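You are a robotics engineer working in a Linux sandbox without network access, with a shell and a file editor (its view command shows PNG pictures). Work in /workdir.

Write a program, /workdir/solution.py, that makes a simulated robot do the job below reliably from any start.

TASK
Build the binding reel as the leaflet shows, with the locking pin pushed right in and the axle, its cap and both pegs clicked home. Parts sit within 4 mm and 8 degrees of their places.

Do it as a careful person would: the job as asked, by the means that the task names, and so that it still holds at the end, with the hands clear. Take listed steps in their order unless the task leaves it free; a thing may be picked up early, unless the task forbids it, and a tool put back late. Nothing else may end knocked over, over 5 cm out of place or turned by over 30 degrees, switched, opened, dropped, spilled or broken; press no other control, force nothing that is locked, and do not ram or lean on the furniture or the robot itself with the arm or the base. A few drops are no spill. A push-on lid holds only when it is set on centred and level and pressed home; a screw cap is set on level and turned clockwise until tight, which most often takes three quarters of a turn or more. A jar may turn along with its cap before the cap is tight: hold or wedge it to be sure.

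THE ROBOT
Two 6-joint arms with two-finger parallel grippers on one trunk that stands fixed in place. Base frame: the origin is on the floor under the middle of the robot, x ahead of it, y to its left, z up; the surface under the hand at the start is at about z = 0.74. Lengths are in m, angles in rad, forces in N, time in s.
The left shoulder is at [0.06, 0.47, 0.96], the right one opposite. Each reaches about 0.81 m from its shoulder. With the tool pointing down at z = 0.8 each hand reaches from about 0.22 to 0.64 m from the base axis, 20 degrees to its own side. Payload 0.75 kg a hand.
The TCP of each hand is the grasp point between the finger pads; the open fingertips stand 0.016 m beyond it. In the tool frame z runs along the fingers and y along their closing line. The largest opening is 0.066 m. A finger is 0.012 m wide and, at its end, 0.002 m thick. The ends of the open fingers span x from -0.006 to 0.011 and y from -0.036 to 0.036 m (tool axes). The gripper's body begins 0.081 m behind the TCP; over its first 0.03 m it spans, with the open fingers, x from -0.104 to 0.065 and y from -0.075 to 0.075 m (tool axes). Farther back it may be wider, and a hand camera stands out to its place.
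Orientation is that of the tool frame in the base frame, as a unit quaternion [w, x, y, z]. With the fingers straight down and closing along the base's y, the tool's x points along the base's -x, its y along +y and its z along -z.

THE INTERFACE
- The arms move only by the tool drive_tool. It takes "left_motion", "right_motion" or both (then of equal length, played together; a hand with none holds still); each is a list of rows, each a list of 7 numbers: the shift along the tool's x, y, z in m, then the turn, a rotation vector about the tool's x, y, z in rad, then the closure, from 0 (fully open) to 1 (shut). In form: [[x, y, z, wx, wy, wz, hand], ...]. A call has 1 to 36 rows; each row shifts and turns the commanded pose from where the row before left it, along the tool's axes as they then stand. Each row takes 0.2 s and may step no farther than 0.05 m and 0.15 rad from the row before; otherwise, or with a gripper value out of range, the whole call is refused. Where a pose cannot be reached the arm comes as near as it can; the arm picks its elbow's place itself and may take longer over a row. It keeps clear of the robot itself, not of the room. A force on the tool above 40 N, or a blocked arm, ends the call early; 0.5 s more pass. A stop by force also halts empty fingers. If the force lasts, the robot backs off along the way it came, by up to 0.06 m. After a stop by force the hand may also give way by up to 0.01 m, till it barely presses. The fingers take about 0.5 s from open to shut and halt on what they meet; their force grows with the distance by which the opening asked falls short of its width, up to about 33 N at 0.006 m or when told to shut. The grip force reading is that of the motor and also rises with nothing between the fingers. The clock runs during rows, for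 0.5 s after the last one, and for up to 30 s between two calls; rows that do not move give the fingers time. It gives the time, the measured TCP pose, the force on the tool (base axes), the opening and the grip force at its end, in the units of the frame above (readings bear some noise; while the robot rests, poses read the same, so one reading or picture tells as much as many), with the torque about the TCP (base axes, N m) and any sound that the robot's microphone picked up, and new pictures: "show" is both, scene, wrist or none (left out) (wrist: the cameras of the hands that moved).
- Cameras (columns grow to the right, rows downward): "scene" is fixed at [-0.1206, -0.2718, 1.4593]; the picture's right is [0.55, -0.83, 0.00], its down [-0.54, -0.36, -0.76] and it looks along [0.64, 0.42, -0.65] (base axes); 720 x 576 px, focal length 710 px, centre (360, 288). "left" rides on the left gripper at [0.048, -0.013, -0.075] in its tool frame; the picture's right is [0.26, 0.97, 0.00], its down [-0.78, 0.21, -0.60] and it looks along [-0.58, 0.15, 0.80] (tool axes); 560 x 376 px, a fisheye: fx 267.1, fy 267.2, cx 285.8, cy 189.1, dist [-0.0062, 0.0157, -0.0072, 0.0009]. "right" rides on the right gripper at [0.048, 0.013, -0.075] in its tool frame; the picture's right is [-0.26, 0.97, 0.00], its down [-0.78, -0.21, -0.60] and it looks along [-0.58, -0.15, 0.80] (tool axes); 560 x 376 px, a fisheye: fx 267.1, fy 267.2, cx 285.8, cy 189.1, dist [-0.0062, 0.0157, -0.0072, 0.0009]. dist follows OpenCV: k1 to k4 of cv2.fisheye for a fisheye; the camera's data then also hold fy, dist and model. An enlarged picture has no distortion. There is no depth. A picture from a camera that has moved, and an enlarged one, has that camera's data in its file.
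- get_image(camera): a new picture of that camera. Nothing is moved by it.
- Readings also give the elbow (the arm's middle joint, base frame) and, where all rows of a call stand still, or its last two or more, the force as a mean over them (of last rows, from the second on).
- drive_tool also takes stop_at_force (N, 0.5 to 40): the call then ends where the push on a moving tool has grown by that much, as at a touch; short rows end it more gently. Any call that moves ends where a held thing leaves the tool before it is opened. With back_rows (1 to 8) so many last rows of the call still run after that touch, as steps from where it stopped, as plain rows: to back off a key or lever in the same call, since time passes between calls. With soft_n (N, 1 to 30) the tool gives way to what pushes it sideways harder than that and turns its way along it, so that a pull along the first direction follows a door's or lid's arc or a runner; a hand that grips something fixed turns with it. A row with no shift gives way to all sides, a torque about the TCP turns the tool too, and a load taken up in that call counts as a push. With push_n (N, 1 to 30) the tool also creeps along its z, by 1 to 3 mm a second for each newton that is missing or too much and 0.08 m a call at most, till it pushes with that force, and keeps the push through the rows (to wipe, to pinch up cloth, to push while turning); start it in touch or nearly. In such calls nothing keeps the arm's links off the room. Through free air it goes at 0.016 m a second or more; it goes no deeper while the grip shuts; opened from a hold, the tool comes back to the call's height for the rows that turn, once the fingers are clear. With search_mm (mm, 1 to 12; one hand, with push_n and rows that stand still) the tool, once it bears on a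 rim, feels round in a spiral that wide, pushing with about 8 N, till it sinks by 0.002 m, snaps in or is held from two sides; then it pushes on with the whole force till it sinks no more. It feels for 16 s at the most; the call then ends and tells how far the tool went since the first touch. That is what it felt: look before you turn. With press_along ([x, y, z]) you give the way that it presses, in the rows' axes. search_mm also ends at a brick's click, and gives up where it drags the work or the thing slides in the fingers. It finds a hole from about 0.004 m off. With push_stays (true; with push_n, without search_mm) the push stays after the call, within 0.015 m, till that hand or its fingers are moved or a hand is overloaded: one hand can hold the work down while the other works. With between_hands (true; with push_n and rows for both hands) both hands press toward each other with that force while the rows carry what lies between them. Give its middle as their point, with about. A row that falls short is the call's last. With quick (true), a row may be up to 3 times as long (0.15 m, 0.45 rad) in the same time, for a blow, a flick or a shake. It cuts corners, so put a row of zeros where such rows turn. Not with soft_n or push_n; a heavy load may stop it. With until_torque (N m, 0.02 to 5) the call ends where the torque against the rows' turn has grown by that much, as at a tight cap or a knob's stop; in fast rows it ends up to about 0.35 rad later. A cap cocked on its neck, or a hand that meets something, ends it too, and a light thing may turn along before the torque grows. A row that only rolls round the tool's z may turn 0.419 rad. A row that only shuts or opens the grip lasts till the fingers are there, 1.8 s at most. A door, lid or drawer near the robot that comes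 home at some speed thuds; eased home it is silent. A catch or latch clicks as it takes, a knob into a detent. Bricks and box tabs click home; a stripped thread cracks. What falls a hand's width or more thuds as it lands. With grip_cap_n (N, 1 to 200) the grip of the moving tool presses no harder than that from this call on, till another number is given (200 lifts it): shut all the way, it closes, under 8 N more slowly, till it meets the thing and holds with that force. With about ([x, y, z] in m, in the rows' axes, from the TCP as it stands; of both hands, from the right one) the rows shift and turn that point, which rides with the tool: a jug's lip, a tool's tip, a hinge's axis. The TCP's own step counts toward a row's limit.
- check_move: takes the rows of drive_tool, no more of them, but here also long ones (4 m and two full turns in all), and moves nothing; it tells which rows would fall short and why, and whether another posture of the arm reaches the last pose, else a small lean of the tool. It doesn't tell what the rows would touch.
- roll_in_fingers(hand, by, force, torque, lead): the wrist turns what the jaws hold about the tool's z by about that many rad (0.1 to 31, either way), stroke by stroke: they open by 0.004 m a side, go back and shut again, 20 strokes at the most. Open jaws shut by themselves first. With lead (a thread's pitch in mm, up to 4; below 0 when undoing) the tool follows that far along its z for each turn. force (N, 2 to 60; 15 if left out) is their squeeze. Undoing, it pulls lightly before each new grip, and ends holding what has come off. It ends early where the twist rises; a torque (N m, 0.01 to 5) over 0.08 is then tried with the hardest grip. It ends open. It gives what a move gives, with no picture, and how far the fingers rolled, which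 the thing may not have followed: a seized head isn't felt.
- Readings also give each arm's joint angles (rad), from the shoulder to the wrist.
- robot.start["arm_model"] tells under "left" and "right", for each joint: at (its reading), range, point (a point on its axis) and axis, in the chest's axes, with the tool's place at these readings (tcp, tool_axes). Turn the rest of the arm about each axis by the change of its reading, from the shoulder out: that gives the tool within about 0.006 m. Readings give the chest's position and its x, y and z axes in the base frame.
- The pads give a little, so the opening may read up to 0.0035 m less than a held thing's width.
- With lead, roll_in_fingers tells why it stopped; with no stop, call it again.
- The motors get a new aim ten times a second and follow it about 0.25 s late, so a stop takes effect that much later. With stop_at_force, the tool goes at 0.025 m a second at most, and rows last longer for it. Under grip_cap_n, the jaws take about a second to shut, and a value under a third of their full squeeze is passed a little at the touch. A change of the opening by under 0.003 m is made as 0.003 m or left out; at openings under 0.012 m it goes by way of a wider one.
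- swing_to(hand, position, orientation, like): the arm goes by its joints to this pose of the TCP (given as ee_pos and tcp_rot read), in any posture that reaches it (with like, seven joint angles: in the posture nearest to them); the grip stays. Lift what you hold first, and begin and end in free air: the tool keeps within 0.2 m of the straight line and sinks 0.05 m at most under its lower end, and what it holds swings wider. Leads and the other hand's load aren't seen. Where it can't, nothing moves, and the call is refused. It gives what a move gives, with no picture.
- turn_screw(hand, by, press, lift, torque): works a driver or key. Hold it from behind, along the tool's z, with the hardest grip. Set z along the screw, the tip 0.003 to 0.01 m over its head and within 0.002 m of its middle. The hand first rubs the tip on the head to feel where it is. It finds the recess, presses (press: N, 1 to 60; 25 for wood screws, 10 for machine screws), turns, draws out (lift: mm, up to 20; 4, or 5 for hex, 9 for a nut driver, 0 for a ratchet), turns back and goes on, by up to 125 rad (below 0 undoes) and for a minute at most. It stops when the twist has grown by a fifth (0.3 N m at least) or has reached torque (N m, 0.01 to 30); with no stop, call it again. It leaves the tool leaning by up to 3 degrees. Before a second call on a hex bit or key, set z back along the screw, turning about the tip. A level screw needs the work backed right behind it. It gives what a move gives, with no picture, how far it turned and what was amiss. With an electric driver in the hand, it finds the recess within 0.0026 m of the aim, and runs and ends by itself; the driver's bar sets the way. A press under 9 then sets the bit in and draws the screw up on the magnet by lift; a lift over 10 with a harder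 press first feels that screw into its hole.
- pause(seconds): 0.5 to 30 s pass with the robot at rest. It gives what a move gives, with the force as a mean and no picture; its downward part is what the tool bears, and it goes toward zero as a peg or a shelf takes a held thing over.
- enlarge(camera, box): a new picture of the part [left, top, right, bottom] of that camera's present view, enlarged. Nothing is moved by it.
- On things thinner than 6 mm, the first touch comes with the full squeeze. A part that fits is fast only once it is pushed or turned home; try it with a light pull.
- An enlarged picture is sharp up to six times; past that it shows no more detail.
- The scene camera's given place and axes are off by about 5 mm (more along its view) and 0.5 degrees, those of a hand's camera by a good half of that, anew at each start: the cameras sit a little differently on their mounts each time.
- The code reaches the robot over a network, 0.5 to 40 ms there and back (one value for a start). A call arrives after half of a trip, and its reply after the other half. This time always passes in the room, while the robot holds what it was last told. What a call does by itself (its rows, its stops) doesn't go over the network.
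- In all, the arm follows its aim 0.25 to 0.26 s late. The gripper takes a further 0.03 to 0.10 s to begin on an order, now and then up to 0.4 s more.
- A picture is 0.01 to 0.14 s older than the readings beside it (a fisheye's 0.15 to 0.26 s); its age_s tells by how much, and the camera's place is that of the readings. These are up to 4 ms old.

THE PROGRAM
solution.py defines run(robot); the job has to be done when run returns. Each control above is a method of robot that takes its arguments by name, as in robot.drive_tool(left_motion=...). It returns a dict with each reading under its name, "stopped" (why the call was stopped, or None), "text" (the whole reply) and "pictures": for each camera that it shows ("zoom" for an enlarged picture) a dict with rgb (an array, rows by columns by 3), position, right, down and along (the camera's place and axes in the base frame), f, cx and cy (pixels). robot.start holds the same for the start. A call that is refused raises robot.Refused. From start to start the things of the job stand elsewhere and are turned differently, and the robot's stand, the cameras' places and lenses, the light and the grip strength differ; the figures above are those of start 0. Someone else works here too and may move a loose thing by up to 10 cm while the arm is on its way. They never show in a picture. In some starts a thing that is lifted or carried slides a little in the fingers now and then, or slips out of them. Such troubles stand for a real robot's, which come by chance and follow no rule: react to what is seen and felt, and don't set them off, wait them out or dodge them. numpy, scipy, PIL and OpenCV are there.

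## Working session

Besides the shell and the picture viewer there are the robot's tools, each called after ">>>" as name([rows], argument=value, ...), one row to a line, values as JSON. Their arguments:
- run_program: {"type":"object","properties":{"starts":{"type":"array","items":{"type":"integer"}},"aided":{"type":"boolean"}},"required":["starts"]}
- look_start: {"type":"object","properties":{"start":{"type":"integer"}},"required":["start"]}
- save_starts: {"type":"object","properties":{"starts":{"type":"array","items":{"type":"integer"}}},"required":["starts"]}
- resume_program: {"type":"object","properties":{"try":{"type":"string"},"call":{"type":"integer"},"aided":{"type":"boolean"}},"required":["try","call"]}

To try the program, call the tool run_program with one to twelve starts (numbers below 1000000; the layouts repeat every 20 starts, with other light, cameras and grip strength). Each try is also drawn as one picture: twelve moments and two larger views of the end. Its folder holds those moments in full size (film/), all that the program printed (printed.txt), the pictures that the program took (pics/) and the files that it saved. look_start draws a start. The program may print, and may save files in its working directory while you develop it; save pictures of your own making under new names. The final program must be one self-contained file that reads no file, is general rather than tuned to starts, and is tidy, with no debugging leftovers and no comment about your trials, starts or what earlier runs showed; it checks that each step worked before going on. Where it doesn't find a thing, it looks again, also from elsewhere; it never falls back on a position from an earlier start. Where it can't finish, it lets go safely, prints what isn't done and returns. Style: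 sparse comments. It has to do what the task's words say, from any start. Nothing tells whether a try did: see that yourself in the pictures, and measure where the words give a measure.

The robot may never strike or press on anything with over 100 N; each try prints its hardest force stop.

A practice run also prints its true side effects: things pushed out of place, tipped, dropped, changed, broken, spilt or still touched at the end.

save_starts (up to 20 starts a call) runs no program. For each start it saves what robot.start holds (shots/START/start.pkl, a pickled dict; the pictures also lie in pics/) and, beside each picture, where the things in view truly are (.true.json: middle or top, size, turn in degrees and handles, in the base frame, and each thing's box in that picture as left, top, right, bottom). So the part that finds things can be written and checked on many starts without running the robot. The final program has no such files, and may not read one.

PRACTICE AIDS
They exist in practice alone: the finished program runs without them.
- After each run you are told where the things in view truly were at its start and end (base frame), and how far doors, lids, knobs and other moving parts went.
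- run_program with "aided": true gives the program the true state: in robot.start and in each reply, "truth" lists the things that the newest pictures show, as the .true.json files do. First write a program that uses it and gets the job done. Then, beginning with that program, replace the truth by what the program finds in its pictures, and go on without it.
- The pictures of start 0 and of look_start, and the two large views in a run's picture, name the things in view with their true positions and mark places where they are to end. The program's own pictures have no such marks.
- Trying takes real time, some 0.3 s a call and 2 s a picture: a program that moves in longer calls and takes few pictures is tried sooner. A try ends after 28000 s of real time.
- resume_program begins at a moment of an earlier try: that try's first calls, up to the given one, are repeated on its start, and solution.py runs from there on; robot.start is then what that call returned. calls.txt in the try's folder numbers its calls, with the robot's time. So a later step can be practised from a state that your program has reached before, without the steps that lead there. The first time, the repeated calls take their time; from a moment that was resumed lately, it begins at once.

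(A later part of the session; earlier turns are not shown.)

```bash
cd /workdir && cat src/vision.py src/world.py src/arm.py
```

```text
class Picture:
    def __init__(self, data, white=(1, 1, 1)):
        self.rgb = np.asarray(data["rgb"], np.float32)[..., :3] / np.asarray(white, np.float32)
        self.tone = np.log(self.rgb + 25)
        self.size = np.array(self.rgb.shape[1::-1])
        self.f = np.array([data["f"], data.get("fy", data["f"])])
        self.centre = np.array([data["cx"], data["cy"]]) - 0.5
        self.dist = np.asarray(data["dist"]) if data.get("model") == "fisheye" else None
        u, _, v = np.linalg.svd(np.c_[data["right"], data["down"], data["along"]])
        self.pose = pose(data["position"], u @ v)

    def reduced(self, k):
        small = copy.copy(self)
        small.size = self.size // k
        w, h = small.size * k
        small.rgb = cv2.resize(self.rgb[:h, :w], tuple(small.size), interpolation=cv2.INTER_AREA)
        small.tone, small.f, small.centre = np.log(small.rgb + 25), self.f / k, (self.centre + 0.5) / k - 0.5
        return small

    def project(self, p):
        if self.dist is None:
            return p[..., :2] / np.maximum(p[..., 2:], 1e-4) * self.f + self.centre
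        r = np.linalg.norm(p[..., :2], axis=-1, keepdims=True) + 1e-9
        a = np.minimum(np.arctan2(r, p[..., 2:]), 1.7)
        return p[..., :2] / r * a * np.polyval(np.r_[self.dist[::-1], 1], a * a) * self.f + self.centre

    def rays(self, px):
        m = (np.asarray(px, float) - self.centre) / self.f
        if self.dist is None:
            return unit(np.concatenate([m, np.ones_like(m[..., :1])], -1))
        r = np.linalg.norm(m, axis=-1, keepdims=True) + 1e-9
        a = r
        for _ in range(5):
            a = r / np.polyval(np.r_[self.dist[::-1], 1], a * a)
        return np.concatenate([m / r * np.sin(a), np.cos(a)], -1)

    def shows(self, px, margin=3):
        ok = ((px > margin) & (px < self.size - 1 - margin)).all(-1)
        if self.dist is not None:
            ok &= np.linalg.norm(px - self.centre, axis=-1) < 0.5 * self.size[0] - margin
        return ok

    def sample(self, image, px):
        px = px.astype(np.float32)
        return cv2.remap(image, px[..., 0], px[..., 1], cv2.INTER_LINEAR, borderMode=cv2.BORDER_REPLICATE)


def visible_edges(pic, shape, M, others, spacing=4.0):
    """The edge points of a shape at pose M (camera frame) that neither it nor the others hide."""
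    eye = inv(M)[:3, 3]
    p, d, weight, hole, edge = shape.edges(eye, spacing * max(np.linalg.norm(eye - shape.middle), 0.05) / pic.f[0])
    c = at(M, p)
    px = pic.project(c)
    along = (pic.project(at(M, p + 1e-4 * d)) - px) / 1e-4
    depth = np.linalg.norm(c, axis=1)
    keep = (c[:, 2] > 0.01) & pic.shows(px) & (np.linalg.norm(along, axis=1) > 0.12 * pic.f[0] / depth)
    p, weight, hole, edge, c, px, along, depth = (a[keep] for a in (p, weight, hole, edge, c, px, along, depth))
    along = unit(along)
    normal = along[:, ::-1] * (1, -1)
    n = len(p)
    rays = np.vstack([unit(c), pic.rays(px - 2.5 * normal), pic.rays(px + 2.5 * normal)])
    near, colour = shape.first_hit(eye, rays @ M[:3, :3])
    keep = near[:n] > depth - 0.0008
    for other, N in others:
        t = other.first_hit(inv(N)[:3, 3], rays @ N[:3, :3])[0].reshape(3, n)
        keep &= (t[0] > depth - 0.0008) & (t[1:] > depth - 0.004).all(0)
    colour = colour[n:].reshape(2, n).T
    colour[hole] = 0
    grad = np.stack([(normal * (pic.project(c + 1e-5 * a) - px)).sum(1) / 1e-5 for a in M[:3, :3].T], 1)
    J = np.c_[grad, np.cross(p, grad)]
    return {k: v[keep] for k, v in dict(p=p, px=px, normal=normal, along=along, J=J, weight=weight,
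                                        colour=colour, edge=edge).items()}


def edge_peaks(pic, e, reach, count=6):
    """For each edge point, offsets and strengths of the likeliest picture edges across it."""
    s = np.arange(-reach - 3, reach + 4)
    line = e["px"][:, None] + s[None, :, None] * e["normal"][:, None]
    a, b, c = (pic.sample(pic.tone, line + k * e["along"][:, None]) for k in (-1.2, 0, 1.2))
    tone = (a + b + c) / 3
    across = np.linalg.norm(tone[:, 2:] - tone[:, :-2], axis=2)
    skew = np.linalg.norm((c - a)[:, :-2] + (c - a)[:, 1:-1] + (c - a)[:, 2:], axis=2) / 3.6
    lo, g, hi = across[:, 1:-3], across[:, 2:-2], across[:, 3:-1]
    offset = s[3:-3] + 0.5 * (lo - hi) / np.minimum(lo - 2 * g + hi, -1e-6)
    strength = ((g > lo) & (g >= hi) & (g > 0.03)) * g * g / (g * g + 0.1 ** 2)
    strength = strength / (1 + (skew[:, 2:-2] / (0.45 * g + 1e-6)) ** 4) * pic.shows(line[:, 3:-3])
    rgb = np.exp(tone) - 25
    for side, part in enumerate((slice(1, -5), slice(5, -1))):
        for colour in set(e["colour"][:, side]) - {0}:
            i = e["colour"][:, side] == colour
            strength[i] *= 0.05 + 0.95 * looks_like(rgb[i, part], colour)
    best = np.argsort(-strength, axis=1)[:, :count]
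    return np.take_along_axis(offset, best, 1), np.take_along_axis(strength, best, 1)


def settle(J, offset, strength, weight, prior, mean, starts, widths):
    """From each start, the pose step that best lays the model's edges on picture edges."""
    x = starts
    outer = (J[:, :, None] * J[:, None, :]).reshape(len(J), 36)
    for width in widths:
        gap = offset - (x @ J.T)[..., None]
        like = strength * np.exp(-0.5 * np.minimum((gap / np.reshape(width, (-1, 1))) ** 2, 60))
        total = like.sum(2) + 0.12
        w = like.sum(2) / total * weight / width ** 2
        pull = (like * offset).sum(2) / total * weight / width ** 2
        H = (w @ outer).reshape(-1, 6, 6)
        x = np.linalg.solve(H + prior, (pull @ J + prior @ mean)[..., None])[..., 0]
    gain = (np.log((like.max(2) + 0.12) / 0.12) * weight).sum(1)
    return x, gain - 0.5 * np.einsum("ki,ij,kj->k", x - mean, prior, x - mean), H, like.max(2)


def step_of(M, N):
    D = inv(M) @ N
    return np.r_[D[:3, 3], rotvec(D[:3, :3])]


def stepped(M, x):
    return M @ pose(x[:3], rot(x[3:]))


Fit = namedtuple("Fit", "pose info pull share support")


def fit(pics, shape, M0, cov, others=(), tries=40):
    """Fit a shape's pose in the camera frame to the edges in pictures taken from one place.

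    Returns a Fit, or None if too little of the shape is in view.
    """
    rng = np.random.default_rng(0)
    prior, root = np.linalg.inv(cov), np.linalg.cholesky(cov)
    M, stage, most = M0, 0, 8
    while stage < 3:
        found, coarse = [], 1
        for pic in pics:
            e = visible_edges(pic, shape, M, others, 5.0 if stage == 0 else 3.0)
            if len(e["p"]) < 4:
                continue
            wide = np.percentile(np.linalg.norm(e["J"] @ root, axis=1), 80)
            k = int(min(wide / 9, np.ptp(e["px"], axis=0).max() / 50, most)) if stage == 0 else 1
            if k > 1:
                pic, wide, coarse = pic.reduced(k), wide / k, max(coarse, k)
                e = visible_edges(pic, shape, M, others, 3.0)
            reach = int(np.clip(3 * wide, 6, 60)) if stage == 0 else 10 - 3 * stage
            if len(e["p"]):
                found.append((e["J"], *edge_peaks(pic, e, reach, 6 if stage == 0 else 3), e["weight"],
                              np.bincount(e["edge"])[e["edge"]], np.linalg.norm(e["J"][:, :3], axis=1)))
        if sum(len(f[0]) for f in found) < 12:
            return None
        J, offset, strength, weight, members, scale = map(np.concatenate, zip(*found))
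        data = J, offset, strength, weight / np.sqrt(members), prior, step_of(M, M0)
        if stage == 0:
            spread = np.linalg.norm(J @ root, axis=1)
            x = np.vstack([np.zeros(6), rng.normal(size=(tries - 1, 6)) @ root.T * 1.2])
            x, score = settle(*data, x, [np.hypot(k * np.minimum(spread, 40), 1.3)
                                         for k in (0.4, 0.3, 0.2, 0.12, 0.06, 0.03, 0)])[:2]
            x = x[np.argsort(-score)[:1]]
            x = np.vstack([x, x + rng.normal(size=(tries // 2, 6)) @ root.T * min(0.5, 3 / np.median(spread))])
            widths = (1.6, 1.3, 1.0, 1.0, 0.8)
        else:
            x, widths = np.zeros((1, 6)), (1.3, 1.0, 0.8, 0.8) if stage == 1 else (0.8, 0.6, 0.6)
        x, score, H, like = settle(*data, x, widths)
        best = np.argmax(score)
        M = stepped(M, x[best])
        if stage == 0 and most > 0 and (coarse > 1 or np.abs(J @ x[best]).max() > 10):
            root, most = np.linalg.cholesky(np.linalg.inv(prior + H[best] / 60)), coarse // 3
        else:
            stage += 1
    gap = offset - (J @ x[best])[:, None]
    gap = np.take_along_axis(gap, np.argmax(strength * np.exp(-gap ** 2), 1)[:, None], 1)[:, 0]
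    match = like[best] / (like[best] + 0.12) * weight
    # The points of one edge share their errors, both of the picture and of the shape's measures.
    w = match / (0.3 + members * (0.15 ** 2 + (shape.tolerance * scale) ** 2))
    return Fit(M, (J.T * w) @ J, (J.T * w) @ gap, np.average(like[best] > 0.15, weights=weight), match.sum())


def adjoint(T):
    R, p = T[:3, :3], T[:3, 3]
    return np.block([[R, np.cross(p, R.T).T], [np.zeros((3, 3)), R]])


def doubt(shift, turn):
    """A pose's covariance from spreads in mm and degrees, one value or one for each axis."""
    return np.diag(np.r_[np.broadcast_to(shift, 3) / 1000, np.radians(np.broadcast_to(turn, 3))] ** 2)


def carried(cov, T):
    A = adjoint(T)
    return A @ cov @ A.T


class World:
    """Kalman filter over a tree of frames (hands, cameras, things) and the offsets of the arms' joints."""

    WOBBLE = doubt(0.8, 0.25)

    def __init__(self, start):
        self.q = {hand: read_joints(start, hand) for hand in SIDE}
        self.gap = {hand: start[hand + "_finger_gap"] for hand in SIDE}
        self.offsets = {hand: np.zeros(6) for hand in SIDE}
        self.local, self.parent, self.slot, self.clicks = {}, {}, {}, 0
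        self.P = np.zeros((0, 0))
        for hand in SIDE:
            self.reset(hand + " joints", np.diag([0.018, 0.015, 0.015, 0.035, 0.04, 0.06]) ** 2)
            self.put(hand, None, np.eye(4), self.WOBBLE)

    def reset(self, name, cov):
        if name not in self.slot:
            self.slot[name] = slice(len(self.P), len(self.P) + 6)
            self.P = np.pad(self.P, (0, 6))
        i = self.slot[name]
        self.P[i] = self.P[:, i] = 0
        self.P[i, i] = cov

    def put(self, name, parent, T, cov):
        self.local[name], self.parent[name] = T, parent
        self.reset(name, cov)

    def loosen(self, name, cov):
        self.P[self.slot[name], self.slot[name]] += cov

    def play(self, name):
        """The covariance of a small move that a thing can make unnoticed, where it now is."""
        parent, T = self.parent[name], self.local[name]
        if parent in SIDE:
            return carried(doubt((1.2, 0.15, 1.2), (0.5, 2.5, 0.5)), inv(T) @ pose(TIP))
        if name not in PARTS:
            return doubt((1.5, 1.5, 0.02), (0.02, 0.02, 0.6))
        if parent != PARTS[name].host:
            return carried(doubt((1.5, 1.5, 0.3), (0.7, 0.7, 2)), pose(R=T[:3, :3].T))
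        if name == "post":
            return carried(doubt(0.2, (0.6, 1.2, 0.4)), along(PIN_HEIGHT))
        return doubt((0.2, 0.2, 0.2 if name == "axle" else 1.5), (0.7, 0.7, 0.1))

    def shake(self, *names):
        for name in names:
            self.loosen(name, self.play(name))

    def read(self, reply):
        """Take in new readings. What the joint offsets don't explain of a hand's place changes as it moves."""
        self.clicks += "snap" in reply["text"] or "click" in reply["text"]
        for hand in SIDE:
            q, i = read_joints(reply, hand), self.slot[hand]
            keep = np.exp(-max(np.linalg.norm(q - self.q[hand]) - 0.003, 0) / 0.8)
            self.P[i] *= keep
            self.P[:, i] *= keep
            self.loosen(hand, (1 - keep ** 2) * self.WOBBLE)
            self.local[hand] = stepped(np.eye(4), keep * step_of(np.eye(4), self.local[hand]))
            self.q[hand], self.gap[hand] = q, reply[hand + "_finger_gap"]

    def tool(self, hand, q):
        return fk(hand, q + self.offsets[hand]) @ self.local[hand]

    def joints_for(self, hand, T, margin=0.0):
        q = ik(hand, T @ inv(self.local[hand]), margin)
        return None if q is None else q - self.offsets[hand]

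    def pose(self, name):
        if name in SIDE:
            return self.tool(name, self.q[name])
        return np.eye(4) if name is None else self.pose(self.parent[name]) @ self.local[name]

    def bodies(self):
        found = {name: (shape, self.pose(name)) for name, shape in SHAPES.items() if name in self.local}
        for hand in SIDE:
            found[hand] = hand_shape(round(self.gap[hand] * 1000)), self.pose(hand)
            found[hand + " arm"] = arm_shape(hand, self.q[hand] + self.offsets[hand]), np.eye(4)
        return found

    def family(self, name):
        """A thing and all that it carries."""
        return [name] + [member for child, parent in self.parent.items() if parent == name for member in self.family(child)]

    def slope(self, name):
        """How the frame shifts and turns, in its own axes, with each of the filter's states."""
        if name is None:
            return np.zeros((6, len(self.P)))
        J = adjoint(inv(self.local[name])) @ self.slope(self.parent[name])
        J[:, self.slot[name]] = np.eye(6)
        if name in SIDE:
            back = np.kron(np.eye(2), self.pose(name)[:3, :3].T)
            J[:, self.slot[name + " joints"]] = back @ jacobian(name, self.q[name] + self.offsets[name])
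        return J

    def relation(self, a, b):
        M = inv(self.pose(a)) @ self.pose(b)
        return M, self.slope(b) - adjoint(inv(M)) @ self.slope(a)

    def between(self, a, b):
        """The pose of b in the frame of a, and its covariance in the axes of b."""
        M, J = self.relation(a, b)
        return M, J @ self.P @ J.T

    def attach(self, name, parent):
        (M, J), i = self.relation(parent, name), self.slot[name]
        self.P[i] = J @ self.P
        self.P[:, i] = self.P @ J.T
        self.local[name], self.parent[name] = M, parent

    def observe(self, a, b, seen):
        local, offsets, x = dict(self.local), dict(self.offsets), np.zeros(len(self.P))
        soften = np.linalg.inv(np.eye(6) + seen.info @ doubt(0.08, 0.06))
        info, pull = soften @ seen.info, soften @ seen.pull
        for _ in range(3):
            M, J = self.relation(a, b)
            gain = self.P @ J.T @ np.linalg.inv(np.eye(6) + info @ J @ self.P @ J.T)
            x = gain @ (pull + info @ (J @ x - step_of(seen.pose, M)))
            self.local = {name: stepped(T, x[self.slot[name]]) for name, T in local.items()}
            self.offsets = {hand: offsets[hand] + x[self.slot[hand + " joints"]] for hand in SIDE}
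        self.P -= gain @ info @ J @ self.P
        self.P = (self.P + self.P.T) / 2


OPENING = 0.066
# For each joint: N m/rad, and in rad the lag by friction, the lag at rest and the least step that it makes.
STIFFNESS = np.array([64, 200, 170, 52, 90, 6.0])
SLACK = np.array([2.5, 13, 5, 3, 4.5, 4]) / 1000
SAG = np.array([0, -8, 0, 0, -4, 0]) / 1000
JUMP = np.array([2.5, 2.5, 2.5, 5, 5, 6]) / 1000


class Trouble(Exception):
    pass


class Arm:
    """Drives one arm by its joints and makes up for their friction and give."""

    def __init__(self, robot, world, hand):
        self.robot, self.world, self.hand = robot, world, hand
        self.aim, self.closure, self.haven = self.q.copy(), 0.0, None

    @property
    def q(self):
        return self.world.q[self.hand]

    @property
    def pose(self):
        return self.world.pose(self.hand)

    @property
    def gap(self):
        return self.world.gap[self.hand]

    def joints(self, T):
        q = self.world.joints_for(self.hand, T)
        if q is None:
            raise Trouble(f"the {self.hand} hand can't reach that far")
        return q

    def drive(self, aims=(), rest=0, pace=1.0, **options):
        rows, last = [], self.aim
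        for goal in aims:
            reach = np.abs(jacobian(self.hand, last)[:3] * (goal - last)).sum() / 0.05 + np.abs(goal - last).sum() / 0.15
            path = [fk(self.hand, q) for q in np.linspace(last, goal, int(3 * reach / pace) + 2)]
            begin = path[0]
            for T, after in zip(path[1:], path[2:] + [None]):
                d = None if after is None else step_of(begin, after) / pace
                if d is None or np.linalg.norm(d[:3]) > 0.045 or np.linalg.norm(d[3:]) > 0.14:
                    rows.append([*map(float, step_of(begin, T)), self.closure])
                    begin = T
            last = goal
        rows += [[0.0] * 6 + [self.closure]] * rest
        self.aim = last.copy()
        for i in range(0, len(rows), 36):
            reply = self.robot.drive_tool(**{self.hand + "_motion": rows[i:i + 36]}, **options)
            self.world.read(reply)
            if "out of reach" in reply["text"]:
                self.aim = self.q + SAG
                raise Trouble(f"the {self.hand} arm fell short")
            if reply["stopped"]:
                self.aim = self.q.copy()
                break
        return reply

    def follow(self, path, pace=1.0, tries=4):
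        """Move through free air along these joint angles."""
        way = np.clip((path[-1] - [self.q, *path][max(len(path) - 4, 0)]) / 0.01, -1, 1)
        lags = [SAG + SLACK * np.clip((b - a) / 0.005, -1, 1) for a, b in zip([self.q, *path], path)]
        gap, reply = self.gap, self.drive(np.add(path, lags), 1, pace)
        if reply["stopped"]:
            # A thing held by its rim may be reported lost while the fingers still have it.
            if tries and "left the tool" in reply["stopped"] and abs(self.gap - gap) < 0.002:
                reached = np.argmin(np.linalg.norm(np.subtract(path, self.q), axis=1))
                return self.follow(path[min(reached + 1, len(path) - 1):], pace, tries - 1)
            raise Trouble(f"the {self.hand} arm was stopped: {reply['stopped']}")
        # The robot's own aim is not told, so the lag that shows corrects what is believed of it.
        excess = self.aim - self.q - lags[-1]
        self.aim -= np.where(np.abs(way) == 1, excess - np.clip(excess / 2, -0.003, 0.003), 0)

    def line(self, T, pace=0.5):
        start = self.pose
        d = apart(T, start)
        n = int(max(np.linalg.norm(d[:3]) / 0.02, np.linalg.norm(d[3:]) / 0.1)) + 1
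        self.follow([self.joints(nudged(start, d * i / n)) for i in range(1, n + 1)], pace)

    def leave(self, T):
        """End a piece of close work at a pose in free air."""
        self.line(T, 0.3)
        self.haven = None

    def trim(self, T, point, within, loose=None, tries=10):
        """Bring a point of the tool to where it is at pose T, moving only joints whose least step helps."""
        if np.linalg.norm(apart(T, self.pose) * (1, 1, 1, 0.1, 0.1, 0.1)) > 0.008:
            self.line(T, 0.3)
        weight = np.diag([1, 1, 1, 0.04, 0.04, 0.04])
        if loose is not None:
            weight[:3, :3] -= 0.7 * np.outer(loose, loose)
        boost = np.zeros(6)
        for _ in range(tries):
            error = weight @ apart(T @ pose(point), self.pose @ pose(point))
            if np.linalg.norm(error) < within:
                break
            J = jacobian(self.hand, self.q + self.world.offsets[self.hand])
            J[:3] += np.cross(J[3:].T, self.pose[:3, :3] @ point).T
            J = weight @ J
            best = np.inf, None
            for chosen in (np.arange(1, 64)[:, None] >> np.arange(6) & 1) > 0:
                step = np.zeros(6)
                step[chosen] = np.linalg.lstsq(np.vstack([J[:, chosen], 0.01 * np.eye(6)[chosen][:, chosen]]),
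                                               np.r_[error, np.zeros(chosen.sum())], None)[0]
                step = np.sign(step) * np.maximum(np.abs(step), JUMP)
                cost = ((error - J @ step) ** 2).sum() + ((J * JUMP * 0.6 * chosen) ** 2).sum()
                best = min(best, (cost, step), key=lambda pair: pair[0])
            step, before = best[1], self.q
            way = np.sign(step)
            resting = self.q + SAG + np.clip(self.aim - self.q - SAG, -0.5 * SLACK, 0.5 * SLACK)
            self.drive([np.where(way, self.q + step + SAG + way * SLACK + boost * (boost * way > 0), resting)], 1)
            boost = np.where(way * (self.q - before) < 0.4 * np.abs(step), boost * (boost * way > 0) + way * 0.002, 0)
        return np.linalg.norm(weight @ apart(T @ pose(point), self.pose @ pose(point)))

    def give(self, force, point=(0, 0, 0), torque=(0, 0, 0)):
        """How far the joints' aims must lead for the tool to exert this force and torque."""
        torque = torque + np.cross(self.pose[:3, :3] @ point, force)
        return jacobian(self.hand, self.q + self.world.offsets[self.hand]).T @ np.r_[force, torque] / STIFFNESS

    def press(self, steps, point, pace=0.15, **options):
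        """Go through (pose, force) steps, bearing with that force at a point of the tool."""
        aims, last = [], self.q
        for T, force in steps:
            q = self.joints(T)
            aims.append(q + SAG + SLACK * np.clip((q - last) / 0.003, -1, 1) + self.give(force, point))
            last = q
        return self.drive(aims, 1, pace, **options)

    def relax(self):
        return self.drive([self.q + SAG], 1)

    def grip(self, gap):
        self.closure = float(np.clip(1 - gap / OPENING, 0, 1))
        return self.drive(rest=3)
```

```bash
cd /workdir && cat src/eyes.py src/find.py src/plan.py
```

```text
def white_of(rgb):
    """The camera's colour cast, from the pixels that are nearly grey."""
    rgb = np.asarray(rgb, float)[::3, ::3, :3].reshape(-1, 3)
    value = rgb.max(1)
    white = np.median(rgb[(value - rgb.min(1) < 0.2 * value) & (value > 90) & (value < 245)], 0)
    return white / white.mean()


class Eyes:
    """Takes pictures and tells the world's filter where the things in them are."""

    def __init__(self, robot, world):
        self.robot, self.world, self.lens, self.white = robot, world, {}, {}
        for camera, data in robot.start["pictures"].items():
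            self.white[camera] = white_of(data["rgb"])
            pic = self.lens[camera] = Picture(data, self.white[camera])
            if camera in SIDE:
                mount = inv(read_pose(robot.start, camera)) @ pic.pose
                world.put(camera + " camera", camera, mount, doubt((3, 3, 5), 0.35))
            else:
                world.put("scene camera", None, pic.pose, doubt((4, 4, 7), 0.4))

    def shoot(self, camera, spots=()):
        """The whole view, and an enlarged picture of each ball (centre, radius) that is in it."""
        self.world.read(self.robot.pause(seconds=0.5))
        lens, view = self.lens[camera], inv(self.world.pose(camera + " camera"))
        shots = [self.robot.get_image(camera=camera)["pictures"][camera]]
        for centre, radius in spots:
            c = at(view, centre)
            px, half = lens.project(c), max(radius / np.linalg.norm(c) * lens.f[0], 45)
            if c[2] > 0 and lens.shows(px, 10) and half < 190:
                px = np.clip(px, half, np.maximum(lens.size - half, half))
                box = np.clip(np.r_[px - half, px + half], 0, np.tile(lens.size, 2))
                shots.append(self.robot.enlarge(camera=camera, box=[int(b) for b in box])["pictures"]["zoom"])
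        return [Picture(data, self.white[camera]) for data in shots]

    def match(self, camera, pics, name, looser=0):
        view = inv(self.world.pose(camera + " camera"))
        bodies = {other: (shape, view @ T) for other, (shape, T) in self.world.bodies().items()}
        M, cov = self.world.between(camera + " camera", name)
        shape = bodies.pop(name)[0]
        return fit(pics, shape, M, 2 * cov + doubt(0.5, 0.2) + looser, list(bodies.values()))

    def measure(self, camera, pics, name):
        """Refine where a thing is; tells whether it was seen. A poor match is tried again with more leeway."""
        seen, leeway = self.match(camera, pics, name), 0
        if seen is None or seen.support < 40 * seen.share:
            return False
        for wider in (3, 8):
            if seen.share < 0.72 - 0.02 * wider:
                play = wider ** 2 * (self.world.play(name) if name in SHAPES else doubt(1.5, 0.2))
                other = self.match(camera, pics, name, play)
                if other and other.share > max(seen.share + 0.13, 0.6) and other.support > 1.15 * seen.support:
                    seen, leeway = other, play
        good = seen.share > (0.58 if name == "base" else 0.42) and seen.support > 25
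        if good:
            self.world.loosen(name if name in SHAPES else name + " camera", leeway)
            self.world.observe(camera + " camera", name, seen)
        return good

    def look(self, camera, names, spots=()):
        pics = self.shoot(camera, spots)
        return {name for name in names if self.measure(camera, pics, name)}

    def find(self, camera, name, middle, reach, least, spots=(), again=False):
        """Search the view for a thing that lies loose; tells whether a match of at least that share was found."""
        world, pics, options = self.world, self.shoot(camera, spots), []
        view = inv(world.pose(camera + " camera"))
        others = {other: (shape, view @ T) for other, (shape, T) in world.bodies().items()}
        load = {member: inv(others[name][1]) @ others.pop(member)[1] for member in world.family(name)[::-1]}
        for score, T in likely_poses(world, camera, pics[0], name, middle, reach):
            around = [*others.values(), *[(SHAPES[member], view @ T @ load[member]) for member in load if member != name]]
            leeway = doubt((8, 8, 10), 3) if name in SUPPORTS else carried(doubt(4, 7), pose(SHAPES[name].middle))
            seen = fit(pics, SHAPES[name], view @ T, leeway, around)
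            if seen and seen.share > least and seen.support > 30 and score > 0.5:
                options.append((score * seen.share ** 3, T, seen))
        if options:
            _, T, seen = max(options, key=lambda option: option[0])
            off = step_of(world.between(camera + " camera", name)[0], seen.pose)
            if again and off @ np.linalg.solve(world.between(camera + " camera", name)[1] + doubt(1, 1), off) < 25:
                world.shake(name)
            elif name in SUPPORTS:
                world.put(name, None, level(T), doubt((30, 30, 0.3), (0.1, 0.1, 10)))
            else:
                world.put(name, None, T, carried(doubt((30, 30, 5), 10), pose(SHAPES[name].middle, T[:3, :3].T)))
            world.observe(camera + " camera", name, seen)
        return bool(options)

    def calibrate(self, hand):
        """Find how the hand's camera sits from the outlines of its open fingers."""
        return self.look(hand, [hand], [(at(self.world.pose(hand), (0.004, 0, 0)), 0.055)])


# The directions, in a thing's own frame, that may point down when it lies loose.
RESTS = {"post": (-Z, X, -X, Y, -Y), "pin": (X - 0.076 * Z,), "axle": (X + 0.036 * Z,), "spacer": (X, -Z),
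         "plain disc": (X, -Z), "roll": (X, -Z), "crank disc": (X, -Z, Z - 0.31 * X), "cap": (X, Z, -Z),
         "first peg": (X, -Z), "second peg": (X, -Z), "bar": (-Z, Y)}
SUPPORTS = "base", "red tray", "green tray"
TABLE_MIDDLE, TABLE_HALF = np.array([0.46, 0.2]), np.array([0.3, 0.66])


def resting_poses(name):
    """Ways in which a thing can lie on a level support with its middle over the origin."""
    shape, poses = SHAPES[name], []
    for down in RESTS.get(name, [-Z]):
        T = inv(aim(shape.middle, -down, X if abs(down[1]) > 0.5 else Y))
        T = raised(T, -at(T, shape.corners)[:, 2].min())
        alike = shape.tubes and abs(down[2]) == 1 and down[0] == 0 and name != "crank disc"
        poses += [spun(yaw) @ T for yaw in np.linspace(0, 2 * np.pi, 1 if alike else 48, endpoint=False)]
    return poses


def support_height(bodies, point):
    tops = [bodies[name][1][2, 3] + (DECK if name == "base" else TRAY - TABLE) for name in SUPPORTS
            if name in bodies and (abs(at(inv(bodies[name][1]), point)[:2]) < SHAPES[name].corners[:, :2].max(0)).all()]
    return max(tops, default=TABLE)


def edge_field(image, faint):
    """Edge strengths from 0 to 1 as complex numbers whose angles are twice those of the edges."""
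    g = (cv2.Scharr(image, -1, 1, 0) + 1j * cv2.Scharr(image, -1, 0, 1)) / 16
    g = (np.atleast_3d(g) ** 2).sum(2)
    return g / (np.abs(g) + faint ** 2)


def top_view(pic, camera, grid, colours, others):
    """The picture laid on a level grid, as planes of evidence for these colours and for edges."""
    eye, local = camera[:3, 3], at(inv(camera), grid)
    pixel = np.linalg.norm(local, axis=2).min() / pic.f[0]
    pic = pic.reduced(max(int(np.linalg.norm(grid[0, 1] - grid[0, 0]) / pixel), 1))
    px = pic.project(local)
    rgb, coarse = pic.sample(pic.rgb, px), grid[::3, ::3]
    rays, hidden = unit(coarse - eye).reshape(-1, 3), False
    for name, (shape, T) in others.items():
        far, colour = shape.first_hit(at(inv(T), eye), rays @ T[:3, :3])
        hidden |= np.isfinite(far) & ((colour == WOOD) | (name not in SUPPORTS))
    hidden = cv2.resize(hidden.reshape(coarse.shape[:2]).astype(np.float32), grid.shape[1::-1])
    edges = edge_field(np.log(rgb + 25), 0.12)
    planes = [looks_like(rgb, colour) for colour in colours] + [edges.real, edges.imag]
    return np.float32(planes * ((1 - hidden) * pic.shows(px, 1) * (local[..., 2] > 0)))


def stencil(solids, T, eye, centre, cell, half, colours):
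    """What the planes of a top view would show round `centre` with these (colour, corners) at pose T."""
    paint = np.zeros((2 * half + 1,) * 2, np.uint8)
    for colour, corners in sorted(solids, key=lambda solid: at(T, solid[1])[:, 2].max()):
        rays = at(T, corners) - eye
        spots = (eye + rays * (centre[2] - eye[2]) / rays[:, 2:] - centre)[:, 1::-1] / cell + half
        cv2.fillConvexPoly(paint, cv2.convexHull(np.round(spots * 8).astype(np.int32)), colour + 1, shift=3)
    body = np.float32(paint > 0)
    ring, edges = cv2.dilate(body, np.ones((7, 7))) - body, edge_field(cv2.blur(body, (3, 3)), 0.4)
    planes = [(inside - ring * inside.sum() / (ring.sum() + 1)) / body.sum()
              for inside in (np.float32(paint == colour + 1) for colour in colours)]
    return np.float32(planes + [part / np.abs(edges).sum() for part in (edges.real, edges.imag)])


def likely_poses(world, camera, pic, name, middle, reach, count=8):
    """Where a thing, with all that it carries, may lie within that reach of a point, by matching its silhouette."""
    shape, view, tile = SHAPES[name], world.pose(camera + " camera"), 56
    others, eye = world.bodies(), view[:3, 3]
    solids = [(solid.colour, at(inv(world.pose(name)) @ others[member][1], solid.points))
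              for member in world.family(name) for solid in SHAPES[member].solids]
    others = {other: body for other, body in others.items() if other not in world.family(name)}
    colours = list({colour for colour, _ in solids} - {ANY})
    cell = max(shape.radius / 24, 0.001)
    half, poses, found = int(shape.radius / cell * 1.5) + 8, resting_poses(name), []
    counts, size = np.ceil(np.multiply(reach, 2) / cell / tile).astype(int), tile + 2 * half
    x, y = (m + (np.arange(n * tile + 2 * half) - half - n * tile / 2) * cell for m, n in zip(middle, counts))
    height = TABLE + (shape.middle[2] if name in SUPPORTS else 0.02)
    grid = np.dstack([*np.meshgrid(x, y, indexing="ij"), np.full((len(x), len(y)), height)])
    planes = top_view(pic, view, grid, colours, others)
    for i, j in np.ndindex(*counts):
        patch = planes[:, i * tile:i * tile + size, j * tile:j * tile + size]
        if np.abs(patch[:len(colours) or 2]).sum() < 40:
            continue
        centre, spectrum = grid[i * tile + size // 2, j * tile + size // 2], fft.rfft2(patch, (160, 160))
        floor = support_height(others, centre) if name in PARTS else TABLE
        for T in poses:
            lift = floor + at(T, shape.middle)[2] - height
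            T = pose(centre + (centre - eye) * lift / (height - eye[2]) - Z * at(T, shape.middle)[2]) @ T
            wanted = fft.rfft2(stencil(solids, T, eye, centre, cell, half, colours), (160, 160))
            _, score, _, spot = cv2.minMaxLoc(fft.irfft2((spectrum * wanted.conj()).sum(0))[:tile, :tile])
            shift = (np.array(spot[::-1]) - tile // 2) * cell * (1 + lift / (height - eye[2]))
            found.append((score, pose(np.r_[shift, 0]) @ T))
    kept = []
    for score, T in sorted(found, key=lambda pair: -pair[0]):
        if len(kept) < count and all(np.linalg.norm(at(T, shape.middle) - at(other, shape.middle)) > shape.radius / 3
                                     or np.linalg.norm(apart(T, other)[3:]) > 0.45 for _, other in kept):
            kept.append((score, T))
    return kept


ROBOT = "left", "right", "left arm", "right arm"
STAND = [Shape().block((0, 0.165), span(y, 0.15), (0.7, 0.845), BLACK) for y in (-0.6, -0.3, 0, 0.3, 0.6)] \
    + [Shape().rod((0.8, 0.98), 0.1, BLACK, centre=shoulder(hand)[:2]) for hand in SIDE]


class Room:
    """How freely one hand, with what it holds, can be placed among the other things."""

    def __init__(self, world, hand, gap=None, skip=(), load=None):
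        self.world, self.hand = world, hand
        bodies = world.bodies()
        held = [name for name in bodies if world.parent.get(name) == hand]
        gap = world.gap[hand] if gap is None else gap
        self.points = np.vstack([hand_shape(2 * round(gap * 500)).skin] + ([] if load is None else [load])
                                + [at(world.local[name], SHAPES[name].skin) for name in held if name not in skip])
        self.things = [(shape, inv(T), at(T, shape.middle)) for name, (shape, T) in bodies.items()
                       if name not in (hand, hand + " arm", *held, *skip)]
        self.things += [(shape, np.eye(4), shape.middle) for shape in STAND]
        self.leaflet = np.mean([world.pose(name)[0, 3] for name in OWNER]) + 0.18

    def clearance(self, q, far=0.03, behind=np.inf):
        T, joints, _ = chain(self.hand, q + self.world.offsets[self.hand])
        points = at(T @ self.world.local[self.hand], self.points[self.points[:, 2] < behind])
        forearm = np.linspace(joints[2], joints[3], 8)
        before = np.maximum(self.leaflet + 0.4 * (points[:, 2] - TABLE) - points[:, 0], points[:, 2] - 1.02)
        least = min(far, points[:, 2].min() - TABLE, np.maximum(before, np.abs(points[:, 1] - 0.2) - 0.3).min())
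        for shape, back, middle in self.things:
            near = points[((points - middle) ** 2).sum(1) < (shape.radius + least) ** 2]
            if len(near) and least > 0:
                least = min(least, shape.clearance(at(back, near), least).min())
            if np.linalg.norm(forearm - middle, axis=1).min() < shape.radius + 0.08:
                least = min(least, shape.clearance(at(back, forearm), 0.08).min() - 0.045)
        return least

    def ease(self, T):
        """From 0 at the arm's limits to 1 well within them; None out of reach."""
        q = self.world.joints_for(self.hand, T, 0.004)
        if q is None:
            return None, -1.0
        true = q + self.world.offsets[self.hand]
        stretch = UPPER + FORE - np.linalg.norm(chain(self.hand, true)[1][3] - shoulder(self.hand))
        return q, min(stretch / 0.06, (true - LOW).min() / 0.5, (HIGH - true).min() / 0.5, 1.0)

    def rate(self, poses, wanted=0.012):
        """How good a run of poses is: above 0 if all are within reach and touch nothing."""
        joints, ease = zip(*map(self.ease, poses))
        if min(ease) < 0:
            return -1.0
        free = min(self.clearance(q, wanted) for q in joints) / wanted
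        return np.sqrt(min(ease) * free) if free > 0 else free / 10

    def route(self, goal):
        """Joint angles that lead to the goal, in an arc round what stands in the way; None if there is no way."""
        start, t, rng = self.world.q[self.hand], np.linspace(0, 1, 21)[1:, None], np.random.default_rng(0)
        wanted = np.minimum(np.minimum(self.clearance(start) * 0.7 + t * 0.1,
                                       self.clearance(goal) * 0.7 + (1 - t) * 0.1), 0.025)[:, 0]
        up, order = -np.eye(6)[1], rng.permutation(len(t) - 1)
        arcs = [(lift * up, lift * up, late) for lift, late in ((0, 0), (0.15, 0), (0.3, 0), (0.3, 0.2), (0.5, 0.2))]
        arcs += [(*(rng.uniform(0, 0.7, (2, 1)) * up + rng.normal(size=(2, 6)) * wide), rng.uniform(0, 0.6))
                 for wide in np.linspace(0.05, 0.5, 150)]
        for leave, arrive, late in arcs:
            path = (start + np.clip((t - 0.5) * (1 + late) + 0.5, 0, 1) * (goal - start)
                    + np.abs(np.sin(np.pi * t)) ** 0.8 * (leave + t * (arrive - leave)))
            true = path[:-1] + self.world.offsets[self.hand]
            if (true > LOW).all() and (true < HIGH).all() and all(self.clearance(path[i]) >= wanted[i] for i in order):
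                return list(path)
        return None


Grasp = namedtuple("Grasp", "pose width")


def grasps(point, straight, toward, closing, tilts, depth, width):
    """Grasps that pinch `point` that deep behind the fingertips, at each tilt and either way round."""
    return [Grasp(aim(point, np.cos(t) * straight + np.sin(t) * toward, k * closing) @ pose(Z * depth - TIP), width)
            for t in np.radians(tilts) for k in (1, -1)]


ANY_SPIN = np.radians(np.arange(-180, 180, 10))
# In the part's frame: how it is best taken, how else if it lies awkwardly, and how it may be turned about its z.
Hold = namedtuple("Hold", "grasps spare spins")
PEG_HOLD = Hold(grasps((0, 0, 0.033), -Z, X, Y, (25, 40), 0.006, 0.014),
                grasps((0, 0, 0.033), -Z, X, Y, (52,), 0.003, 0.014)
                + grasps((0, 0, 0.018), X, Z, Y, (0, 30), 0.003, 0.014), ANY_SPIN)
HOLDS = {
    "post": Hold(grasps((0, 0, 0.07), -Z, Y, X, (15, 25, 35), 0.01, 0.024),
                 grasps((0, 0, 0.08), -Z, Y, X, (-50, -25, 50), 0.005, 0.024)
                 + grasps((0, 0, 0.08), -Z, X, Y, (-50, -25, 25, 50), 0.003, 0.04)
                 + grasps((0, 0, 0.04), Z, Y, X, (-75, 75), 0.005, 0.024)
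                 + grasps((0, 0, 0.04), Z, X, Y, (-75, 75), 0.003, 0.04), [0]),
    "pin": Hold(grasps((0, 0, 0.042), X, -Z, Y, (28, 35), 0.004, 0.008),
                grasps((0, 0, 0.045), X, -Z, Y, (15,), 0.003, 0.008)
                + grasps((0, 0, 0.076), X, -Z, Y, (0, 30), 0.004, 0.018)
                + grasps((0, 0, 0.025), X, Z, Y, (15,), 0.0025, 0.008), ANY_SPIN),
    "axle": Hold(grasps((0, 0, 0.064), X, -Z, Y, (0, 15, 30), 0.008, 0.01),
                 grasps((0, 0, 0.058), X, -Z, Y, (0, 20), 0.0035, 0.01)
                 + grasps((0, 0, 0.035), X, Z, Y, (15,), 0.0035, 0.01), ANY_SPIN),
    "spacer": Hold(grasps((0, 0, 0), X, -Z, Y, (0, 20, 40), 0.003, 0.026),
                   grasps((0, 0, 0.001), X, -Z, Y, (55,), 0.003, 0.026)
                   + grasps((0, 0, 0.003), X, -Z, Y, (90,), 0.003, 0.026), ANY_SPIN),
    "plain disc": Hold(grasps((-0.033, 0, 0), X, Y, Z, (0,), 0, 0.008), [], ANY_SPIN),
    "roll": Hold(grasps((-0.025, 0, 0), X, Y, Z, (0,), 0, 0.032), [], ANY_SPIN),
    "crank disc": Hold(grasps((-0.041, 0, 0), X, Y, Z, (0,), 0, 0.008), [], ANY_SPIN),
    "cap": Hold(grasps((0, 0, 0.01), X, -Z, Y, (0, 20, 40), 0.003, 0.027),
                grasps((0, 0, 0.011), X, -Z, Y, (55, 90), 0.003, 0.027)
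                + grasps((0, 0, 0.006), X, Z, Y, (60, 90), 0.003, 0.027), ANY_SPIN),
    "first peg": PEG_HOLD,
    "second peg": PEG_HOLD,
    "bar": Hold(grasps((-0.028, 0, 0.007), -Z, X, Y, (25, 33, 40), 0.003, 0.022),
                grasps((0, 0, 0.007), -Z, X, Y, (0, 25), 0.003, 0.022)
                + grasps((0.01, 0, 0.006), Y, X, Z, (0, 180), 0.004, 0.012), [0, np.pi]),
}
OWNER = {"red tray": "left", "green tray": "right"}
# How far short of their seats the fingers must let go of parts, and how far from the axle wheels are pushed.
SHORT = {"pin": 0.035, "roll": 0.02}
WHEELS = {"spacer": 0.011, "plain disc": 0.014, "roll": 0.019, "crank disc": 0.014}


def best(options):
    """The (score, choice) pair with the highest score."""
    return max(options, key=lambda pair: pair[0])


def standoff(name, grasp):
    """How far back from a grasp the fingertips are well clear of the part."""
    return max(TIP[2] - at(inv(grasp), SHAPES[name].corners)[:, 2].min() + 0.025, 0.045)


def plan_place(world, hand, name, grasp):
    """The best turn of a part about its axis for putting it in with this grasp: (score, place on the base)."""
    part, room = PARTS[name], Room(world, hand, grasp.width + 0.008, skip=(name, *ROBOT))
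    places = [part.place @ spun(spin) for spin in HOLDS[name].spins]
    return best((room.rate([world.pose("base") @ place @ along(d) @ grasp.pose
                            for d in (SHORT.get(name, 0), part.stroke + 0.02)], 0.02), place) for place in places)


def compatible(held, taken):
    """Whether one hand can take a part with one grasp while the other holds it with another."""
    giver, taker = hand_shape(round(held.width * 1000) + 6), hand_shape(round(taken.width * 1000) + 14)
    for out, back in ((0, 0), (0.012, 0), (0, 0.012), (0.03, 0), (0, 0.03)):
        T = along(out) @ inv(held.pose) @ taken.pose @ along(-back)
        if min(giver.clearance(at(T, taker.skin), 0.004).min(), taker.clearance(at(inv(T), giver.skin), 0.004).min()) < 0.003:
            return False
    return True


class Choices:
    """The ways to take a part, from where it lies or out of the other hand."""

    def __init__(self, world, name):
        self.world, self.name, self.hold, self.rated = world, name, HOLDS[name], {}
        self.grasps = self.hold.grasps + self.hold.spare

    def turned(self, i, step=1):
        spins = self.hold.spins
        return [Grasp(spun(spin) @ self.grasps[i].pose, self.grasps[i].width) for spin in spins[::step if len(spins) > 2 else 1]]

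    def direct(self, hand, i):
        if (hand, i) not in self.rated:
            self.rated[hand, i] = plan_place(self.world, hand, self.name, self.grasps[i])[0]
        return self.rated[hand, i]

    def worth(self, hand, i):
        """How well the part goes in from this grasp, if need be by way of the other hand."""
        if self.direct(hand, i) > 0.05:
            return self.direct(hand, i)
        for j in sorted(range(len(self.grasps)), key=lambda j: -self.direct(OTHER[hand], j)):
            if any(compatible(self.grasps[i], taken) for taken in self.turned(j, 3)):
                return 0.03 * max(self.direct(OTHER[hand], j), 0.02)
        return 0

    def pick(self):
        """The hand and grasp that suit both taking the part and putting it in: (score, (hand, grasp))."""
        world, options = self.world, [(0, None)]
        for i, (_, width) in enumerate(self.grasps):
            if i == len(self.hold.grasps) and best(options)[0] > 0.1:
                break
            for hand in SIDE:
                room = Room(world, hand, width + 0.016, skip=(self.name, *ROBOT))
                poses = [(world.pose(self.name) @ grasp.pose, grasp) for grasp in self.turned(i)]
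                score, grasp = best([(0, None)] + [
                    (room.rate([T, T @ along(-0.04), raised(T, 0.05)], 0.008) * (2 - T[2, 2]) / 3, grasp)
                    for T, grasp in poses if T[2, 2] < -0.4])
                score *= 1.3 if hand == OWNER[PARTS[self.name].tray] else 1
                if score > best(options)[0]:
                    options.append((score * self.worth(hand, i), (hand, grasp)))
        return best(options)

    def hand_over(self):
        """Where the hand that has the part offers it, and the other hand's grasp: (score, (pose, grasp))."""
        world, giver, options = self.world, self.world.parent[self.name], [(0, None)]
        taker, held = OTHER[giver], Grasp(inv(world.local[self.name]), world.gap[giver])
        rooms = {hand: Room(world, hand, skip=(self.name, *ROBOT)) for hand in SIDE}
        offers = [(rooms[giver].rate([T], 0.03), T) for point in ((0.37, 0, 0.92), (0.37, 0.05, 1.0))
                  for _, T in leanings(point, (0.3, -SIDE[giver], -0.6), (0, 0.45, 0.9))]
        for i in sorted(range(len(self.grasps)), key=lambda i: -self.worth(taker, i)):
            for grasp in self.turned(i, 3):
                if 0.6 * self.worth(taker, i) > best(options)[0] and compatible(held, grasp):
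                    reaches = [(score, T, T @ inv(held.pose) @ grasp.pose) for score, T in offers if score > 0.4]
                    options += [(self.worth(taker, i) * score * rooms[taker].rate([N, N @ along(-0.06)], 0.03), (T, grasp))
                                for score, T, N in reaches if (N[1, 2] - T[1, 2]) * SIDE[giver] > 0.7]
        return best(options)


def leanings(point, way, leans):
    """Tool poses with the fingertips on a point, leaning from that way by these angles, to all sides."""
    return [(lean, aim(point, way, (0.6, 0.8, 0.01)) @ spun(turn) @ pose(R=rot(X * lean)) @ spun(roll) @ pose(-TIP))
            for lean in leans for turn in np.linspace(0, 2 * np.pi, 12 if lean else 1, endpoint=False)
            for roll in np.arange(8) * np.pi / 4]


def in_view(world, hand, T, target):
    """From 0 to 1, how near the middle of the hand's picture the target lies."""
    return np.clip(unit(at(inv(T @ world.local[hand + " camera"]), target))[2] / 0.8, 0, 1)


def plan_push(world, name, seat):
    """The hand, and its pose in the part's frame, for pushing a part to its seat: (score, (hand, pose))."""
    top, options = SHAPES[name].solids[0 if name == "crank disc" else -1].points[:, 2].max(), []
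    points = [(0, 0, top)] if name not in WHEELS else spatial(WHEELS[name] * 1j ** np.arange(1, 4), top)
    for hand in SIDE:
        room = Room(world, hand, 0, skip=(name, *ROBOT))
        for point in points:
            for lean, G in leanings(point, -Z, (0, 0.3, 0.55, 0.8)):
                score = room.rate([seat @ along(d) @ G for d in (0, 0.03 + SHORT.get(name, 0))])
                options.append((score * np.cos(lean) ** 2 * (1 - 0.5 * abs(G[2, 1])), (hand, G)))
    return best(options)


def plan_hold_down(world, hand, target):
    """The pose of shut fingertips on the deck that keeps clear of the work at the target: (score, pose)."""
    room, B, options = Room(world, hand, 0, skip=["base"]), world.pose("base"), []
    for x, y in ((0.1, 0.055), (0.1, -0.055), (0.05, 0.055), (0.05, -0.04), (-0.01, 0.06), (-0.1, -0.055)):
        for lean, T in leanings(at(B, (x, y, DECK)), -Z, (0, 0.3, 0.55)):
            q, ease = room.ease(T)
            if ease > 0:
                free = room.clearance(q, 0.04, -0.015) / 0.04
                options.append((ease ** 0.3 * free * np.cos(lean) * (3 + in_view(world, hand, T, target)), T))
    return best(options or [(-1, None)])


def plan_view(world, hand, target, distance, shapes, want=None, keep=0.025):
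    """The way to where a hand's camera best sees these things near the target point, or None.

    `want` rates the line of sight.
    """
    room, bodies, mount, options = Room(world, hand), world.bodies(), world.local[hand + " camera"], []
    gaze = rot(Y * 0.2)
    for rise in np.radians([12, 25, 40, 55, 70, 88]):
        for turn in np.linspace(0, 2 * np.pi, int(20 * np.cos(rise)) + 1, endpoint=False):
            sight = rot(Z * turn) @ rot(Y * rise) @ X
            for far in (distance, 1.3 * distance, 1.7 * distance):
                poses = [aim(target - far * sight, sight, np.cross(Z, sight)) @ spun(roll) @ pose(R=gaze)
                         @ pose(-mount[:3, 3]) for roll in np.arange(-3, 3) * np.pi / 3]
                score, q = best((ease - 0.05 * np.abs(q - world.q[hand]).sum(), q) if ease > 0 else (-9, q)
                                for q, ease in map(room.ease, poses))
                if score > -9:
                    options.append(((want(sight) if want else 1) * distance / far * np.clip(score + 0.8, 0.1, 1), q))
    chosen = 0, None
    for score, q in sorted(options, key=lambda pair: -pair[0]):
        if score <= chosen[0]:
            break
        if room.clearance(q, keep + 0.001) > keep:
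            eye = (world.tool(hand, q) @ mount)[:3, 3]
            shown = min(share_in_sight(bodies, name, eye, target, (hand, hand + " arm")) for name in shapes) if shapes else 1
            if score * shown > chosen[0] and (path := room.route(q)):
                chosen = score * shown, path
    return chosen[1]


def share_in_sight(bodies, name, eye, target, skip):
    """How much of a thing's edges near the target the other things leave in sight."""
    shape, T = bodies[name]
    points = at(T, shape.edges(at(inv(T), eye), 0.004)[0])
    points = points[np.argsort(np.linalg.norm(points - target, axis=1))[:120]]
    depth, free = np.linalg.norm(points - eye, axis=1), np.ones(len(points), bool)
    for other, (shape, T) in bodies.items():
        if other != name and other not in skip:
            free &= shape.first_hit(at(inv(T), eye), unit(points - eye) @ T[:3, :3])[0] > depth - 0.002
    return free.mean()
```

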